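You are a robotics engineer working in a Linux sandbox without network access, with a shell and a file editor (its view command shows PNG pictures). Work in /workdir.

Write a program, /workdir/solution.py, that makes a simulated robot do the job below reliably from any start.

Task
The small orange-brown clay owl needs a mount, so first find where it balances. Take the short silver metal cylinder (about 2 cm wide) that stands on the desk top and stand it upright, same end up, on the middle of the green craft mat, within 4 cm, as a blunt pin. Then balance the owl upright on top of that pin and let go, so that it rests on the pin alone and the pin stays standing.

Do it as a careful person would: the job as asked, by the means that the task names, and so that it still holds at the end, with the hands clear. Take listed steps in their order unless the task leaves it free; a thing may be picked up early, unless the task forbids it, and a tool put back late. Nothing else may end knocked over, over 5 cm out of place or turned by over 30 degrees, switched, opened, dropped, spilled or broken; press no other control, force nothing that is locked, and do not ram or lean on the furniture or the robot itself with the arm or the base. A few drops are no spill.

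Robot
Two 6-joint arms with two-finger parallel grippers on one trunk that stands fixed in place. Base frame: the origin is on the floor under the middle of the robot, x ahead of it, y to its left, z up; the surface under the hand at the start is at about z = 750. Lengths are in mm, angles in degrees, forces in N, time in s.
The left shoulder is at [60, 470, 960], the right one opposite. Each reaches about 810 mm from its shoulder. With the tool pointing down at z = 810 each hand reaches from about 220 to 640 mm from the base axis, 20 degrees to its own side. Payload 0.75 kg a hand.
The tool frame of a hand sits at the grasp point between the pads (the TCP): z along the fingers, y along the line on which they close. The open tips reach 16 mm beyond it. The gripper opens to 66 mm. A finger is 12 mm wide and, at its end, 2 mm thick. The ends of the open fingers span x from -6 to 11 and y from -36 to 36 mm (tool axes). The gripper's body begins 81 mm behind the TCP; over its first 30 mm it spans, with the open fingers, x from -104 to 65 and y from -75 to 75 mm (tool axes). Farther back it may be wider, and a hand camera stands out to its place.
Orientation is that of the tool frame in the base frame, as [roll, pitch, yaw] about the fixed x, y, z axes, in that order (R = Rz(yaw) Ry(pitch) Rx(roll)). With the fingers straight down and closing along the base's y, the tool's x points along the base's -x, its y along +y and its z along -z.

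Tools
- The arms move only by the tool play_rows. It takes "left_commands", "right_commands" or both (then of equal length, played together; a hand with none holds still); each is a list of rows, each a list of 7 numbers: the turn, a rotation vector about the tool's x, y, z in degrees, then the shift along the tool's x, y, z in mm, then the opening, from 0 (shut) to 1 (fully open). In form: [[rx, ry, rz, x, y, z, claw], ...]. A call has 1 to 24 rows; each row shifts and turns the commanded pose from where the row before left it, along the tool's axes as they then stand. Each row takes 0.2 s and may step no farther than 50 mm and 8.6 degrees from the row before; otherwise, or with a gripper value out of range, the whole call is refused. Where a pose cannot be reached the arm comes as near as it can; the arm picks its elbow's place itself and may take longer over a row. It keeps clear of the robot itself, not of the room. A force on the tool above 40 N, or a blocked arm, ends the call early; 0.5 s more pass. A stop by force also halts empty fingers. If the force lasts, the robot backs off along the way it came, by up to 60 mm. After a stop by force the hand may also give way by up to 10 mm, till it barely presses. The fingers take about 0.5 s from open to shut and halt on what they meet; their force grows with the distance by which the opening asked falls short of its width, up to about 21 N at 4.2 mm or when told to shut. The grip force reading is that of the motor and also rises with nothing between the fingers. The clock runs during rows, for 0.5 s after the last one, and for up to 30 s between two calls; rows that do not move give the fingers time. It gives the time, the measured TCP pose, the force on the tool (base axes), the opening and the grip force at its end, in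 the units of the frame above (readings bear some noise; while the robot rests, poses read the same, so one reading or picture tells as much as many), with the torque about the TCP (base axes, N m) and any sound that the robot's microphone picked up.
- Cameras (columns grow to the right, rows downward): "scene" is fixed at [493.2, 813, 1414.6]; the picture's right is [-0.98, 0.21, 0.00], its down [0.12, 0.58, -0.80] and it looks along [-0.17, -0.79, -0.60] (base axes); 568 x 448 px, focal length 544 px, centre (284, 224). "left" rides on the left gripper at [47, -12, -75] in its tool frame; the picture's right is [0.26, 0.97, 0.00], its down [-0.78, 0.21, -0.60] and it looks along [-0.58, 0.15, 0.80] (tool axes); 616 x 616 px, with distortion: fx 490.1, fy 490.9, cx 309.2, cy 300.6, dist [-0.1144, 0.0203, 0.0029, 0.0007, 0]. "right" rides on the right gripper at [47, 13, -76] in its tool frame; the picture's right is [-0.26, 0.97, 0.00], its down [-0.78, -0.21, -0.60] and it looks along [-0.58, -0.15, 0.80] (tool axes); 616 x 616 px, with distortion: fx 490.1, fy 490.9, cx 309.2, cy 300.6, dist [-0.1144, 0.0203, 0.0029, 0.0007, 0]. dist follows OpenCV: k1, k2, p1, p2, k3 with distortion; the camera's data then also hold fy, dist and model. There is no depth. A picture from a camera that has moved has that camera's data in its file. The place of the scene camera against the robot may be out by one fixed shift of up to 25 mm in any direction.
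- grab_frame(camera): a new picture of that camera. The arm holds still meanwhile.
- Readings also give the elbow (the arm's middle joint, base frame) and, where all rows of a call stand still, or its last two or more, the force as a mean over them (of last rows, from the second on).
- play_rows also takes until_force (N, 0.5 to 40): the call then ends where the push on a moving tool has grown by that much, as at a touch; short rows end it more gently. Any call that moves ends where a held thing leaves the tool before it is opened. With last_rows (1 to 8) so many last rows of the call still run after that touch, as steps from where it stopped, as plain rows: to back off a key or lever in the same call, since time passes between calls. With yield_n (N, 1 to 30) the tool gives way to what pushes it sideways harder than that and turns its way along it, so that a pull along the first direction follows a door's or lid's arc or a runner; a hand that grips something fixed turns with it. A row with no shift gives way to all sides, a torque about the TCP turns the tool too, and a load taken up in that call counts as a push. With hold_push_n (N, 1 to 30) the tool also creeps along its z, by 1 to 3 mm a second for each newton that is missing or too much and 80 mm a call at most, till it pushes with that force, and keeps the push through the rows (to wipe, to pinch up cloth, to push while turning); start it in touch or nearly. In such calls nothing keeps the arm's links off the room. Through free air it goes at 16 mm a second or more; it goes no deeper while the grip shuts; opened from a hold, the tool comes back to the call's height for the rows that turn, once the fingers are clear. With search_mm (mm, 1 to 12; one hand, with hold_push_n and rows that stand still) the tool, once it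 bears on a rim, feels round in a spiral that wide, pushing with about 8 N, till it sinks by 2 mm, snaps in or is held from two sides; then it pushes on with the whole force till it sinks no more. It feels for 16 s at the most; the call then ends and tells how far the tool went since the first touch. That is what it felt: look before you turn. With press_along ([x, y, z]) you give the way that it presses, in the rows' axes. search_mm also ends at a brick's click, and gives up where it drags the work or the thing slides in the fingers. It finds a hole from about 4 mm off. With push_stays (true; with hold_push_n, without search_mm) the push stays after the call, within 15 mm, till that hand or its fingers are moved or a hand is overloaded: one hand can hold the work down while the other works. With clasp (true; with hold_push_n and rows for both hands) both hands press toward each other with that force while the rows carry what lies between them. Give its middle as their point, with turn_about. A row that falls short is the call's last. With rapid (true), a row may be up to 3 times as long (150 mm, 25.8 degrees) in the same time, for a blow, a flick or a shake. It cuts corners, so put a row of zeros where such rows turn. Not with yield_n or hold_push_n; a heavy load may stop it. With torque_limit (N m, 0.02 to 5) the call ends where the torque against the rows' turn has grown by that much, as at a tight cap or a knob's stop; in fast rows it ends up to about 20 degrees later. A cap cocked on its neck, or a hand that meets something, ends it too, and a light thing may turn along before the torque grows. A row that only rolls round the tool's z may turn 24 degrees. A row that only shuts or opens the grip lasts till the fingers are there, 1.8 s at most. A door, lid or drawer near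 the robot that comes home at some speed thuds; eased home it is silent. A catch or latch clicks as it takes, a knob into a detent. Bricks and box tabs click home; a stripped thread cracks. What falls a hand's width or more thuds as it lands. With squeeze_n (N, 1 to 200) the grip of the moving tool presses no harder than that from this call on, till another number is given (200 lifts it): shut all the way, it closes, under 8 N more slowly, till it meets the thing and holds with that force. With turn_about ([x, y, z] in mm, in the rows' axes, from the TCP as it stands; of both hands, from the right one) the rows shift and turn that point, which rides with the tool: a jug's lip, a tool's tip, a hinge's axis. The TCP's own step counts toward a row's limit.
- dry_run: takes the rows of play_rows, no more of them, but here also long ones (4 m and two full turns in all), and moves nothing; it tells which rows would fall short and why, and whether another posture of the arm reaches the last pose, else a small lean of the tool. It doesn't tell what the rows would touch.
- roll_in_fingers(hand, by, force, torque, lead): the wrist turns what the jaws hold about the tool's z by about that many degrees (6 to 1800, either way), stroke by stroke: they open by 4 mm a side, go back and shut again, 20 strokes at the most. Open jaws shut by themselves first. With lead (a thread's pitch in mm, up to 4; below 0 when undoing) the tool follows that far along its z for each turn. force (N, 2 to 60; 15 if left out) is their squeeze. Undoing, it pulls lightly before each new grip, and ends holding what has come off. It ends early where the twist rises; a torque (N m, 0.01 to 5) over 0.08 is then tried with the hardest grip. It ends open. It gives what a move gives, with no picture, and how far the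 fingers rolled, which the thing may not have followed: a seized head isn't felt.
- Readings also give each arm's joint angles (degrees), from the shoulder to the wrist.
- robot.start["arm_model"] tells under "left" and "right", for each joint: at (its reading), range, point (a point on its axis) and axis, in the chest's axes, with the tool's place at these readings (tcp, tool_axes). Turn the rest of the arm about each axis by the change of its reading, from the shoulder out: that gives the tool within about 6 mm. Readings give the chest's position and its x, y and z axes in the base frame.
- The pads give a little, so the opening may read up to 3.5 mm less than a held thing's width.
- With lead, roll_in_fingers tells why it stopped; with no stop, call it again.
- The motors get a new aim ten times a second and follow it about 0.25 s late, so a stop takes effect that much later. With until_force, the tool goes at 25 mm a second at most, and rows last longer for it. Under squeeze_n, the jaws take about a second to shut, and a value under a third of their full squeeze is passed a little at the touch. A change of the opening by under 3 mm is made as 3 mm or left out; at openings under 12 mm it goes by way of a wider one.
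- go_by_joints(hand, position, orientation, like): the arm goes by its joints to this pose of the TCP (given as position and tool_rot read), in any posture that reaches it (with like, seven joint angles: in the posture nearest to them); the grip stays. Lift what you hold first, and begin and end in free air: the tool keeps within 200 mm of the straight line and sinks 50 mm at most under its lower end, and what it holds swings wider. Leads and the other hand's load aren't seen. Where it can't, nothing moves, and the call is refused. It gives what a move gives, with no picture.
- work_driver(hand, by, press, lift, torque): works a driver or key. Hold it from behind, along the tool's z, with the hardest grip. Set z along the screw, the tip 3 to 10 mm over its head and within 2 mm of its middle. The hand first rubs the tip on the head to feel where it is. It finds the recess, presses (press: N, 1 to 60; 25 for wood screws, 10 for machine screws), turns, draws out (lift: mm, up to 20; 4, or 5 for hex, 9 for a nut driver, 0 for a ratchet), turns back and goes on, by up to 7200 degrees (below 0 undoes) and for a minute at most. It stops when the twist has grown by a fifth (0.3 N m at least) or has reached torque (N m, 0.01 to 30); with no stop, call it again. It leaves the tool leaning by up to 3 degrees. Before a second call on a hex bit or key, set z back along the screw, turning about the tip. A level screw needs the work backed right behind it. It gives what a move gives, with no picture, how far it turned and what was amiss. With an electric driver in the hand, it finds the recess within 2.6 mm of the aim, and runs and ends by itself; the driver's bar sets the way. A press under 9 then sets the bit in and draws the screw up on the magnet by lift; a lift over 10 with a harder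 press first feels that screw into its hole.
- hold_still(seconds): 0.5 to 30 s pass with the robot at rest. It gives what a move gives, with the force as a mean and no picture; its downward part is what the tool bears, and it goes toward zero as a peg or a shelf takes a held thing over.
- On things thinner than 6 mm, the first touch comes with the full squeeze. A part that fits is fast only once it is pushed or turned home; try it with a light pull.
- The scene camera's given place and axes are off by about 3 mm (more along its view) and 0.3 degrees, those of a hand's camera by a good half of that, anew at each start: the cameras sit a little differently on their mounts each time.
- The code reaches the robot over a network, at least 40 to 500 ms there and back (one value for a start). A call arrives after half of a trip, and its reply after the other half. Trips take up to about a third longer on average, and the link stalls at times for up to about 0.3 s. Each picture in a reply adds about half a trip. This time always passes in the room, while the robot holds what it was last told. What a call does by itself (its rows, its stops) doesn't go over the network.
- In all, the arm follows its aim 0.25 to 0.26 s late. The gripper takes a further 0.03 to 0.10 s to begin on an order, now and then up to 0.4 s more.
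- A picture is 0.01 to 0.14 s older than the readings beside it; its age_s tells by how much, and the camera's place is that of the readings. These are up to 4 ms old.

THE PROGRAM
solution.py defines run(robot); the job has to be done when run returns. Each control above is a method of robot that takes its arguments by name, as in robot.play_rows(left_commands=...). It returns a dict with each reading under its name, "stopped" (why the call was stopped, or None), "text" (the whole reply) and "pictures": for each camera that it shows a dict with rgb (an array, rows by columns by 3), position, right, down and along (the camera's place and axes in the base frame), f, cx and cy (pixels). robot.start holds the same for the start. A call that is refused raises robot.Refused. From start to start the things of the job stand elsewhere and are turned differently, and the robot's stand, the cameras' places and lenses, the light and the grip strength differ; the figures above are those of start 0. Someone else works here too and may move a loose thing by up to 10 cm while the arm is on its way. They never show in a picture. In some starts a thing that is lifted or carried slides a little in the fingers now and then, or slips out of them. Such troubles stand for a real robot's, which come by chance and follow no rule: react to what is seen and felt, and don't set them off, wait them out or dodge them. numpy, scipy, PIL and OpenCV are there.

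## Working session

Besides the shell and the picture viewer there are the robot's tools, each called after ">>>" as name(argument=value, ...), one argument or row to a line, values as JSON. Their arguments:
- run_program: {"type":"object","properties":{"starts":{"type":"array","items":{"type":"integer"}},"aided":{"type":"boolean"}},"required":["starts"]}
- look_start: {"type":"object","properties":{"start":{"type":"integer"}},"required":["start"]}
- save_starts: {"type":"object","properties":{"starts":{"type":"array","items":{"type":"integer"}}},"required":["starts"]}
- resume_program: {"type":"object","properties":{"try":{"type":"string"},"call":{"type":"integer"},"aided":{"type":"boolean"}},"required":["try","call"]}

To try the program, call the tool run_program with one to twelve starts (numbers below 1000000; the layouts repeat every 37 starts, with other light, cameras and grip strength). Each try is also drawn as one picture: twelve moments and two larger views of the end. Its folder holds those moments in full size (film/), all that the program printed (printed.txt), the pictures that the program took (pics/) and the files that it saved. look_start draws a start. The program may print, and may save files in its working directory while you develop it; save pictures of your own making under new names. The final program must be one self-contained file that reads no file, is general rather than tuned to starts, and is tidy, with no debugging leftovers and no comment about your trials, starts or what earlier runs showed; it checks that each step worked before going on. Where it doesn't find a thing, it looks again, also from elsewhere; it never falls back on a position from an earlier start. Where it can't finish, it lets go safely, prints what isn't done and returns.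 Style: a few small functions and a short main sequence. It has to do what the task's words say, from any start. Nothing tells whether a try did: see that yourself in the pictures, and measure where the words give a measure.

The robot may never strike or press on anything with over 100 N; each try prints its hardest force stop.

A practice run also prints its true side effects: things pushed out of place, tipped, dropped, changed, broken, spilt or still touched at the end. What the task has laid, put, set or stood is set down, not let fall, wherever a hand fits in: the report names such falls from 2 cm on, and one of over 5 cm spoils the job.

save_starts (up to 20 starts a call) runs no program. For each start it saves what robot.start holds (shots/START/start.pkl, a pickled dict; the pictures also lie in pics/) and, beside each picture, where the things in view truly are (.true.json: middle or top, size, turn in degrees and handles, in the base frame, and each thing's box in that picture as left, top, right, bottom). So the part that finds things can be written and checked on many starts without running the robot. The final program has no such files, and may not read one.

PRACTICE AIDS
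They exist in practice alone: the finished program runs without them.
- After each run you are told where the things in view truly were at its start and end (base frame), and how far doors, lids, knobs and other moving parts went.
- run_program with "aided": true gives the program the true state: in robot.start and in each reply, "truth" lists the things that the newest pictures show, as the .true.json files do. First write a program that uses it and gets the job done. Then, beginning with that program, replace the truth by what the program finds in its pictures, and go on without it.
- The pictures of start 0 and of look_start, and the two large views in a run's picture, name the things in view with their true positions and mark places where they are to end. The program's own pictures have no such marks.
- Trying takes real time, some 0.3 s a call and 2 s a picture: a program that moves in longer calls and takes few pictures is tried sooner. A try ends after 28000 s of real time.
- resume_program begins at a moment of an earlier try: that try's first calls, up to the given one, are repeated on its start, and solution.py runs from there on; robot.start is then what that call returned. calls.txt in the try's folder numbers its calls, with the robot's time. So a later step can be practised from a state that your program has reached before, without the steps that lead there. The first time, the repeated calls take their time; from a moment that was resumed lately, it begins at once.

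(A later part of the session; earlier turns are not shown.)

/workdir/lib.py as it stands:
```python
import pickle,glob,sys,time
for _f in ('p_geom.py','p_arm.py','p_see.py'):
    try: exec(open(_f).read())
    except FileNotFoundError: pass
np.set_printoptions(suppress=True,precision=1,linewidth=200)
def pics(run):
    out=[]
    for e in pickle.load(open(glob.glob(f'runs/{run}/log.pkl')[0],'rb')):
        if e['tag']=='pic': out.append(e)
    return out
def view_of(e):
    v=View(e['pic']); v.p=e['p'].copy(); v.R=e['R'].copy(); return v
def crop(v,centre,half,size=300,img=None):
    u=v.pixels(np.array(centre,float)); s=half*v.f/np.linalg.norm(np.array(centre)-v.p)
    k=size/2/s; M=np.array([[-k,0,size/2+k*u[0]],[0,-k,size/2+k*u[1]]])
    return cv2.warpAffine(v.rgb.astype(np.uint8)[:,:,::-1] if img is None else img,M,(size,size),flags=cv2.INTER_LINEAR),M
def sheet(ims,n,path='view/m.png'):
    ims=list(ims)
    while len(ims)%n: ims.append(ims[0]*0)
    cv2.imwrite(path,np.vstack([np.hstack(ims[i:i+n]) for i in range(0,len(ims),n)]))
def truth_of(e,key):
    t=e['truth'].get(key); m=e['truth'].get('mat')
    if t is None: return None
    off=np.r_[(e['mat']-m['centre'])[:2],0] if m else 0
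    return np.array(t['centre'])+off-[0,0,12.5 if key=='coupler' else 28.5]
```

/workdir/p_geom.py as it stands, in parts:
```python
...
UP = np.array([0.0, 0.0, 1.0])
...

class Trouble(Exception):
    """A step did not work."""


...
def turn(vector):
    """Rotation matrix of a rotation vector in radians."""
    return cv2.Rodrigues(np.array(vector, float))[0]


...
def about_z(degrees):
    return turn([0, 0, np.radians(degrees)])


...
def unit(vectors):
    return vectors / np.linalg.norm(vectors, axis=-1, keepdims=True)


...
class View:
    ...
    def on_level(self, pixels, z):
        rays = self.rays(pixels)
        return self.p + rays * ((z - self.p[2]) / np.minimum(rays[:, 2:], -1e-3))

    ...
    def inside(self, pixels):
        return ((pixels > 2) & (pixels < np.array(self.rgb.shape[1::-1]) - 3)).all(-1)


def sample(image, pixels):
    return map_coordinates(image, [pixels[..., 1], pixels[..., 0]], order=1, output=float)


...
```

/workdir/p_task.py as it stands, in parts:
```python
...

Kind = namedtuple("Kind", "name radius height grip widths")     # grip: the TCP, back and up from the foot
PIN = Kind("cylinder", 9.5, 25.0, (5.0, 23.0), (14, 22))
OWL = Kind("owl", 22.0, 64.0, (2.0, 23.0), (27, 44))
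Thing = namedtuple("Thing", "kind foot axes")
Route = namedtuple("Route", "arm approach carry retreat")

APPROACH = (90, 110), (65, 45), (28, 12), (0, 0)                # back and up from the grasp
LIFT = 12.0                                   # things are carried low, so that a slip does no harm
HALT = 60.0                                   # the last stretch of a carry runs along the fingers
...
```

```bash
cd /workdir && grep -A8 "^look 12" runs/010_start3/say.txt | cut -c1-190; grep -B1 -A5 "^look 13" runs/010_start3/say.txt | cut -c1-190; python3 - <<'E'
from lib import *
P=pics('010_start3'); Q=pics('010_start8')
ims=[cv2.resize(e['pic']['rgb'][::-1,::-1,::-1].copy(),(480,480)) for e in(P[12],P[13],P[14],P[15],Q[14],Q[18],Q[22],Q[23])]
sheet(ims,4)
E
```

```text
look 12 r grid [-0.6 -0.2 -0.2  3.8  1.5 -0.6] [ 2.9 -4.  -2.3] {'coupler': ([486.0, 23.0, 764.0], 0), 'owl': ([255.0, -159.0, 778.0], 0)}
  find owl ('err', array([ 2.4, -1. ,  1.3]))
    68.8 r go [ 259.1 -173.   773.8] err [0.2 0.2 0.3] F [2.3, 1.6, 6.2] w 65.9
    82.7 r go [453.6 -41.8 787. ] err [-1.9 -1.3 -1. ] F [-14.1, -16.5, 3.1] w 33.1
look 13 l grid [ 0.1 -0.1 -0.1 -0.4  0.4 -3.6] [ 4.8 -1.8 -2.2] {'coupler': ([486.0, 23.0, 764.0], 0), 'owl': ([459.0, -27.0, 791.0], 1)}
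    86.7 l go [348.5  20.8 802.5] err [ 0.4  0.3 -0.4] F [0.4, -1.4, 6.7] w 65.9
look 14 l grid [ 0.  -0.1 -0.1 -0.4  0.4 -3.6] [ 5.3 -2.3 -2. ] {'coupler': ([486.0, 23.0, 764.0], 0), 'owl': ([460.0, -27.0, 791.0], 1)}
look 15 r grid [-0.7 -0.2 -0.2  3.8  1.5 -0.7] [-1.5 -2.7 -2. ] {'coupler': ([486.0, 23.0, 764.0], 0), 'owl': ([460.0, -27.0, 791.0], 1)}
  find cylinder ('err', array([0., 0., 0.]))
    82.7 r go [453.6 -41.8 787. ] err [-1.9 -1.3 -1. ] F [-14.1, -16.5, 3.1] w 33.1
look 13 l grid [ 0.1 -0.1 -0.1 -0.4  0.4 -3.6] [ 4.8 -1.8 -2.2] {'coupler': ([486.0, 23.0, 764.0], 0), 'owl': ([459.0, -27.0, 791.0], 1)}
    86.7 l go [348.5  20.8 802.5] err [ 0.4  0.3 -0.4] F [0.4, -1.4, 6.7] w 65.9
look 14 l grid [ 0.  -0.1 -0.1 -0.4  0.4 -3.6] [ 5.3 -2.3 -2. ] {'coupler': ([486.0, 23.0, 764.0], 0), 'owl': ([460.0, -27.0, 791.0], 1)}
look 15 r grid [-0.7 -0.2 -0.2  3.8  1.5 -0.7] [-1.5 -2.7 -2. ] {'coupler': ([486.0, 23.0, 764.0], 0), 'owl': ([460.0, -27.0, 791.0], 1)}
  find cylinder ('err', array([0., 0., 0.]))
look 16 l grid [ 0.  -0.1 -0.1 -0.4  0.4 -3.7] [ 5.5 -2.1 -2.2] {'coupler': ([486.0, 23.0, 764.0], 0), 'owl': ([460.0, -27.0, 791.0], 1)}
```

View /workdir/view/m.png

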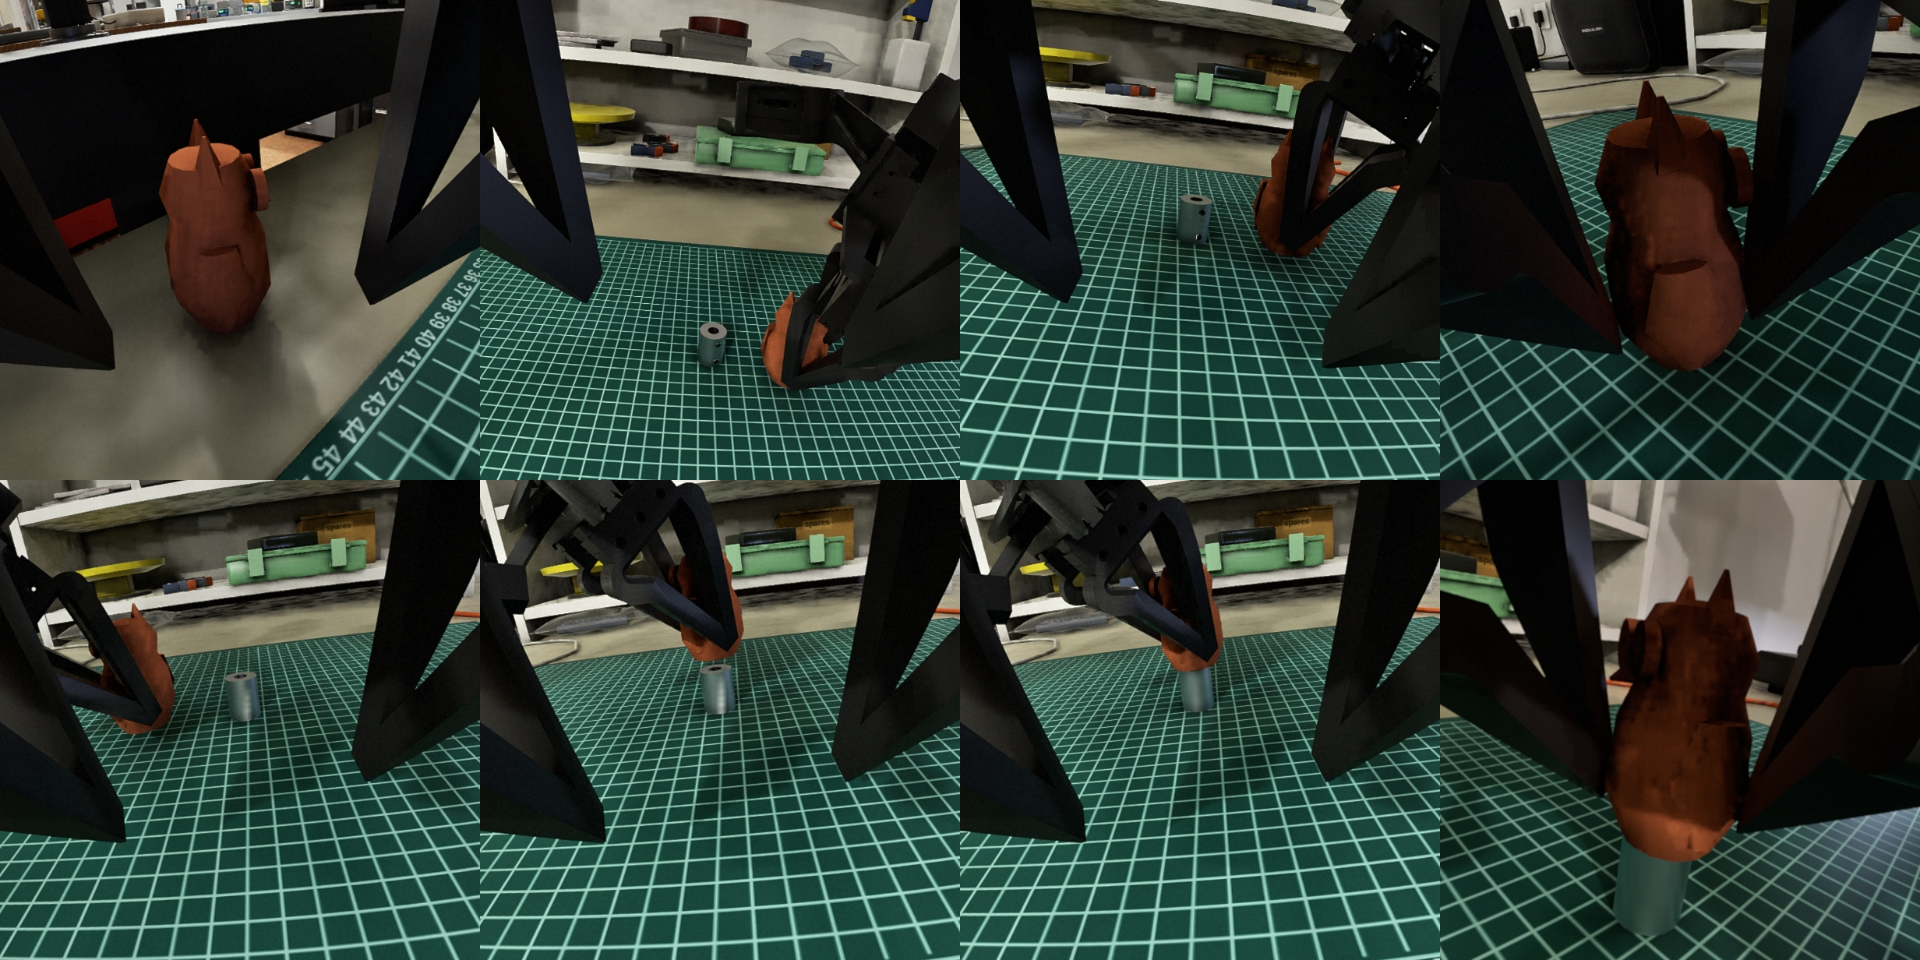

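```bash
cd /workdir && cat > p_see.py <<'E'


# ---------------------------------------------------------------- finding the owl

def circle(n):
    angles = 2 * np.pi * np.arange(n) / n
    return np.c_[np.cos(angles), np.sin(angles), np.zeros(n)]


def loft(*sections):
    """Corners of a convex body through level ellipses: x, y, z of the middle and the two half axes."""
    return np.vstack([circle(20) * [a, b, 0] + [x, y, z] for x, y, z, a, b in sections])


# The owl's shape about the middle of its foot: wing, eye and ear; belly and head.
OWL_PAIRS = [loft((16.5, 1, 6, 1.9, 2.7), (16.1, 1, 19.8, 5.5, 8.5), (16.1, 1, 33.4, 3.7, 5.2)),
             loft(*[(7.4, -13.8, z, a, 1.2) for z, a in ((39.5, 2.5), (42.7, 5.8), (47.7, 5.8), (50.9, 2.5))]),
             loft((8.2, 0, 46, 5.5, 5.5), (10.7, 0, 63.9, 0.3, 0.3))]
OWL_PARTS = [loft((0, 0, 0, 13.2, 11.2), (0, 0, 12, 19.3, 16.4), (0, 0, 27.8, 18.3, 15.7), (0, 0, 36.5, 14.7, 12.4)),
             loft((0, 0, 36.5, 14.7, 12.4), (0, 0, 46.3, 16.3, 14), (0, 0, 55.9, 10.6, 9.6)),
             *OWL_PAIRS, *[part * [-1, 1, 1] for part in OWL_PAIRS]]
OWL_MIDDLE = 28 * UP
DIRECTIONS = circle(72)[:, :2].T
STANDING = np.array([50, 50, 1, 0.003, 0.003, 5])      # how far an owl may be from a guess, in mm and radians
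HELD = np.array([6, 6, 8, 0.2, 0.2, 0.3])


def clay_outlines(view):
    """The outlines of the clay-coloured patches: column, row, and a weight that is low beside dark things,
    since these may be fingers in front."""
    r, g, b = cv2.split(cv2.GaussianBlur(view.rgb, (0, 0), 0.8) + 4)
    cast = np.median(np.r_[(r / g)[view.desk > 0], 1.05])
    clay = ((r > 1.55 * cast * g) & (g > 1.05 * b)).astype(np.uint8)
    clay = cv2.morphologyEx(clay, cv2.MORPH_OPEN, np.ones((3, 3), np.uint8))
    around = np.where(cv2.dilate(clay, np.ones((5, 5), np.uint8)), 0, np.maximum(r, g))
    weight = np.where((cv2.dilate(around, np.ones((9, 9))) > DARK) | (cv2.dilate(view.mat, np.ones((9, 9))) > 0), 1, LOWW)
    outlines = [c[:, 0] for c in cv2.findContours(clay, cv2.RETR_LIST, cv2.CHAIN_APPROX_NONE)[0] if len(c) > 40]
    return [np.c_[c, weight[c[:, 1], c[:, 0]] * view.inside(c)] for c in outlines]


DARK, LOWW = 60, 0.35


def owl_gaps(view, outline, foot, R):
    """How far the outline's points lie outside an owl in this pose, in units of the error to be expected."""
    reach = np.array([(view.pixels(foot + part @ R.T) @ DIRECTIONS).max(0) for part in OWL_PARTS])
    gaps = ((outline[:, :2] @ DIRECTIONS)[:, None] - reach).max(2).min(1) + 0.5
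    return gaps / (0.7 + 0.25 * view.f / np.linalg.norm(foot + OWL_MIDDLE - view.p))


def fit_owl(sights, foot, R, play):
    """Fit the owl to pairs of view and outline. Gives the share of the worst outline that fits, foot and axes."""
    def pose(x):
        axes = turn(x[3:]) @ R
        return foot + x[:3] + (R - axes) @ OWL_MIDDLE, axes

    def misses(x, scale):
        return np.concatenate([scale * np.arctan(owl_gaps(view, outline, *pose(x)) / scale) * outline[:, 2] / 2
                               for view, outline in sights] + [x / play])

    sights = [(view, outline[::len(outline) // 200 + 1]) for view, outline in sights]
    x = np.zeros(6)
    for scale in 12, 4, 1.2:
        x = least_squares(misses, x, args=[scale], x_scale=[1] * 3 + [0.05] * 3, ftol=1e-3).x
    shares = [np.average(abs(owl_gaps(view, outline, *pose(x))) < 2, weights=outline[:, 2] ** 2 + 1e-6)
              for view, outline in sights]
    return min(shares), *pose(x)


def find_owl(view, near, reach):
    """The owl that stands within reach of near and about as high, or None."""
    fits = []
    for outline in clay_outlines(view):
        foot = view.on_level(outline[:, :2].mean(0), near[2] + OWL_MIDDLE[2])[0] - OWL_MIDDLE
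        size = np.sqrt(cv2.contourArea(np.float32(outline[:, :2]))) * np.linalg.norm(foot - view.p) / view.f
        if 28 < size < 80 and np.linalg.norm(foot - near) < reach + 15:
            fits += [fit_owl([(view, outline)], foot, about_z(yaw), STANDING) for yaw in range(0, 360, 60)]
    share, foot, axes = max(fits, key=lambda fit: fit[0], default=(0, None, None))
    find_owl.score = share
    return Thing(OWL, foot, axes) if share > 0.6 and abs(foot[2] - near[2]) < 10 else None


def track_owl(views, owl):
    """The owl that is held about so, or None."""
    sights = []
    for view in views:
        outline = np.vstack(clay_outlines(view) + [np.zeros((1, 3))])
        sights.append((view, outline[owl_gaps(view, outline, owl.foot, owl.axes) < 30]))
    if min(outline[:, 2].sum() for _, outline in sights) < 60:
        return None
    share, foot, axes = max((fit_owl(sights, owl.foot - drop * UP, owl.axes, HELD) for drop in (0, 7)),
                            key=lambda fit: fit[0])
    track_owl.score = share
    return Thing(OWL, foot, axes) if share > 0.4 else None


# ---------------------------------------------------------------- finding the cylinder

PIN_RINGS = np.array([2.8, 5.4, 8.3, 10.7])[:, None, None] * circle(24)    # either side of the bore's and the top's rim


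def pin_scores(view, colours, feet):
    """How much the top of a cylinder at each place looks right: an even grey ring round a dark bore."""
    pixels = view.pixels(feet[:, None, None] + PIN.height * UP + PIN_RINGS)
    seen = np.stack([sample(channel, pixels) for channel in colours], -1)
    face = np.median(seen[:, 1:3], axis=(1, 2))
    bore = np.clip(seen[:, 1, :, 0] - seen[:, 0, :, 0], -0.2, 0.5).mean(1)
    rim = np.minimum(np.linalg.norm(seen[:, 2] - seen[:, 3], axis=-1), 0.35).mean(1)
    uneven = np.linalg.norm(seen[:, 1:3] - face[:, None, None], axis=-1).mean((1, 2))
    tint = np.maximum(np.linalg.norm(face[:, 1:], axis=1) - 0.45, 0)
    return (bore + 2 * rim - 1.5 * uneven - tint) * view.inside(pixels).all((1, 2))


def find_pin(view, near, reach, play=0.5):
    """The upright cylinder within reach of near and as high, give or take play; or None."""
    r, g, b = np.log(cv2.split(cv2.GaussianBlur(view.rgb, (0, 0), 0.7) + 10))
    colours = r, 2.5 * (r - g), 2.5 * (b - g)
    steps = np.arange(-reach - 10.0, reach + 10)
    level = near + np.dstack([*np.meshgrid(steps, steps), np.zeros((len(steps),) * 2)])
    flat = cv2.remap(r, view.pixels(level + PIN.height * UP).astype(np.float32), None, cv2.INTER_LINEAR)
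    flat = cv2.GaussianBlur(flat, (0, 0), 1.0)
    bore = np.min([np.roll(flat, step, (0, 1)) for step in np.int32(np.round(6.5 * circle(12)[:, :2]))], axis=0) - flat
    peaks = (bore == cv2.dilate(bore, np.ones((9, 9)))) & (bore > 0.04)
    feet = np.vstack([near, level[peaks][np.argsort(-bore[peaks])[:40]]])
    around, fits = np.array(list(product((-1, 0, 1), repeat=3))), []
    for foot in feet[np.argsort(-pin_scores(view, colours, feet))[:4]]:
        sight = foot + PIN.height * UP - view.p
        ways = np.array([unit(np.cross(sight, UP)), [*unit(sight[:2]), 0], 3 * unit(sight)])
        for step in 1, 1, 1, 1, 1, 0.6, 0.6, 0.3, 0.3, 0.15, 0.15:
            tries = foot + step * around @ ways
            scores = pin_scores(view, colours, tries) - 0.01 * ((tries[:, 2] - near[2]) / play) ** 2
            foot = tries[scores.argmax()]
        fits.append((scores.max(), foot))
    score, foot = max(fits, key=lambda fit: fit[0])
    find_pin.score = score
    return Thing(PIN, foot, np.eye(3)) if score > 0.5 else None
E
python3 - <<'E'
s=open('/workdir/p_geom.py').read()
s=s.replace('''

class Trouble(Exception):''','''
Kind = namedtuple("Kind", "name radius height grip widths")     # grip: the TCP, back and up from the foot
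PIN = Kind("cylinder", 9.5, 25.0, (5.0, 23.0), (14, 23))
OWL = Kind("owl", 22.0, 64.0, (2.0, 23.0), (26, 45))
Thing = namedtuple("Thing", "kind foot axes")


class Trouble(Exception):''')
open('/workdir/p_geom.py','w').write(s)
E
cat > t_held.py <<'E'
from lib import *
rng=np.random.default_rng(0)
def trial(views,e,amount):
    o=e['truth']['owl']; c=truth_of(e,'owl'); d=rng.normal(size=3); d*=[.5,.5,1]; d[2]=abs(d[2]); d=unit(d)*amount
    w=unit(rng.normal(size=3))*np.radians(1.5*amount); track_owl.score=0
    f=track_owl(views,Thing(OWL,c+d,turn(w)@about_z(o['yaw'])))
    if f is None: return [np.nan]*3+[track_owl.score]
    err=f.foot+f.axes@[0,0,28.5]-c-[0,0,28.5]
    return [np.linalg.norm(err[:2]-[.6,0]),err[2],np.degrees(np.arccos(f.axes[2,2]))-o['tilt'],track_owl.score]
R={'one':[],'two':[]}
for d in sum([sorted(glob.glob(f'runs/{r}*')) for r in sys.argv[1:]],[]):
    if '010_start1' in d: continue
    P=pics(d[5:])
    for i,e in enumerate(P):
        if 26<e['width']<45 and 'owl' in e['truth'] and e['grid']:
            v=view_of(e)
            for amount in(2,8):
                R['one'].append(trial([v],e,amount)+[amount])
                if P[i-1]['h']!=e['h'] and P[i-1]['p'][2]<880: R['two'].append(trial([view_of(P[i-1]),v],e,amount)+[amount])
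np.set_printoptions(precision=2)
for k,r in R.items():
    r=np.array(r)
    for a in(2,8):
        x=r[r[:,4]==a]; print(k,a,len(x),'fail',np.isnan(x[:,0]).sum(),'median',np.nanmedian(x[:,:4],0),'max',np.nanmax(abs(x[:,:3]),0),'min score',x[:,3].min().round(2))
E
time python3 t_held.py 010 011
cat > t_pin.py <<'E'
from lib import *
for run in sys.argv[1:]:
  for d in sorted(glob.glob(f'runs/{run}*')):
    if '010_start1' in d: continue
    out=[]
    for i,e in enumerate(pics(d[5:])):
        c=truth_of(e,'coupler'); v=view_of(e)
        if c is None or 26<e['width']<45: continue
        held=e['width']<26; high=v.p[2]>1000; find_pin.score=0; z=752 if c[2]>751 else 750
        f=find_pin(v,c+[2,1,6],20,6) if held else find_pin(v,np.r_[e['mat'][:2]-[120,0],751],380) if high else find_pin(v,np.r_[c[:2]+[4,-3],z],30)
        if f is None and not held: continue
        el=np.degrees(np.arcsin((v.p[2]-c[2]-25)/np.linalg.norm(v.p-c-[0,0,25])))
        out.append(f"{i}{e['h'][0]}{'H' if held else ''}{'' if e['grid'] else '*'} {np.linalg.norm(v.p-c):.0f}/{el:.0f} s{find_pin.score:.2f} {'-' if f is None else (f.foot-c).round(1)}")
    print(d[5:],' | '.join(o for o in out if ' 23' in o or 'H' in o or ' 28' in o))
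E
python3 t_pin.py 010 011
```

```text
one 2 26 fail 0 median [ 0.49 -0.25  0.24  0.8 ] max [10.19  1.03  4.03] min score 0.68
one 8 26 fail 0 median [ 0.54 -0.19  0.13  0.8 ] max [10.85  0.94  4.01] min score 0.65
two 2 26 fail 2 median [ 0.47 -0.07 -0.06  0.75] max [1.01 0.68 0.9 ] min score 0.3
two 8 26 fail 2 median [ 0.48 -0.07 -0.05  0.73] max [0.85 0.68 1.13] min score 0.3
010_start0 12lH 105/33 s1.15 [-0.1  1.9  0.9] | 13lH 105/33 s1.15 [0.1 1.8 1. ] | 20r 283/36 s1.09 [ 1.1 -0.2  0.5] | 21r 231/18 s1.04 [1.  0.1 0.4] | 23r 231/17 s1.01 [0.9 0.  0.4] | 25r 231/17 s0.99 [1.  0.2 0.4]
010_start3 5lH 107/33 s1.14 [0.4 0.6 0. ] | 6lH 107/32 s1.14 [-0.8  2.1  0.8] | 13l 288/38 s1.13 [0.4 0.3 0.5] | 14l 235/17 s1.08 [0.6 0.4 0.4] | 16l 235/17 s1.08 [0.8 0.3 0.4] | 23l 288/37 s1.12 [0.4 0.3 0.5] | 24l 237/17 s1.08 [0.8 0.4 0.4] | 26l 237/17 s1.07 [0.6 0.4 0.4] | 28l 237/17 s1.07 [0.8 0.4 0.4] | 30l 237/16 s0.95 [0.7 0.2 0.4]
010_start8 2l 239/37 s1.11 [1.  0.3 0.5] | 5lH 103/17 s1.11 [ 0.5  1.3 -0.2] | 6lH 103/16 s1.13 [0.8 1.1 0.1] | 7l 239/36 s1.14 [0.9 0.8 0.5] | 14r 236/17 s1.01 [1.1 0.7 0.4] | 16r 235/16 s0.97 [1.2 0.6 0.4] | 18r 235/16 s1.04 [1.1 0.6 0.4]
011_start1 2r 239/34 s1.14 [ 0.2 -0.1  0.5] | 5rH 103/15 s0.38 - | 6rH 103/15 s0.31 -
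011_start4 5lH 109/35 s1.15 [0.7 1.1 0.2] | 6lH 109/34 s1.16 [-0.4  1.5  0.8] | 13l 286/37 s1.13 [ 1.  -0.3  0.5] | 14l 237/17 s1.07 [ 1.1 -0.2  0.4] | 16l 237/16 s1.06 [ 1.6 -0.2  0.4] | 18l 237/16 s1.07 [ 1.3 -0.3  0.4]
real	0m27.337s
user	0m26.865s
sys	0m0.390s
```

```bash
cd /workdir && python3 - <<'E'
from lib import *
P=pics('010_start3')
for i in(14,15,17,25):
    e=P[i]; v=view_of(e); c=truth_of(e,'owl')
    f=track_owl([v],Thing(OWL,c,about_z(e['truth']['owl']['yaw']))); print(i,e['h'],f and f.foot-c,round(track_owl.score,2))
E
grep "^look.* r " runs/010_start3/say.txt | cut -c1-90 | sed -n 2,13p
```

```text
14 left [-1.5  0.5  1.3] 0.74
15 right [-9.7 -0.4 -0.1] 0.78
17 right [-9.6 -0.5 -0.5] 0.82
25 right [ 0.5  0.2 -0.6] 0.74
look 9 r grid [-0.   0.   0.   3.7  1.   0.2] [ 8.4 -6.1 -1.2] {'coupler': ([486.0, 23.0, 
look 10 r grid [-0.3 -0.1 -0.1  3.8  1.2 -0.2] [ 4.  -5.7 -0.6] {'coupler': ([486.0, 23.0,
look 11 r grid [-0.5 -0.1 -0.1  3.8  1.3 -0.4] [ 3.7 -4.5 -1.5] {'coupler': ([486.0, 23.0,
look 12 r grid [-0.6 -0.2 -0.2  3.8  1.5 -0.6] [ 2.9 -4.  -2.3] {'coupler': ([486.0, 23.0,
look 15 r grid [-0.7 -0.2 -0.2  3.8  1.5 -0.7] [-1.5 -2.7 -2. ] {'coupler': ([486.0, 23.0,
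look 17 r grid [-0.8 -0.2 -0.2  3.8  1.5 -0.7] [-1.8 -2.3 -2. ] {'coupler': ([486.0, 23.0,
look 19 r grid [-0.8 -0.2 -0.2  3.7  1.5 -0.7] [ 6.8 -2.6 -3.5] {'coupler': ([486.0, 23.0,
look 20 r grid [-0.8 -0.2 -0.2  3.8  1.5 -0.8] [ 7.3 -2.4 -1.9] {'coupler': ([486.0, 23.0,
look 21 r grid [-0.8 -0.1 -0.1  3.8  1.4 -0.9] [ 7.3 -1.6 -1.4] {'coupler': ([486.0, 23.0,
look 22 r grid [-0.8 -0.1 -0.1  3.8  1.4 -0.9] [ 7.2 -1.6 -1.4] {'coupler': ([486.0, 23.0,
look 25 r grid [-0.7 -0.1 -0.1  3.7  1.3 -0.7] [ 8.6 -2.6 -0.8] {'coupler': ([486.0, 23.0,
look 27 r grid [-0.4 -0.  -0.   3.6  1.  -0.3] [11.1 -4.6  0.5] {'coupler': ([486.0, 23.0,
```

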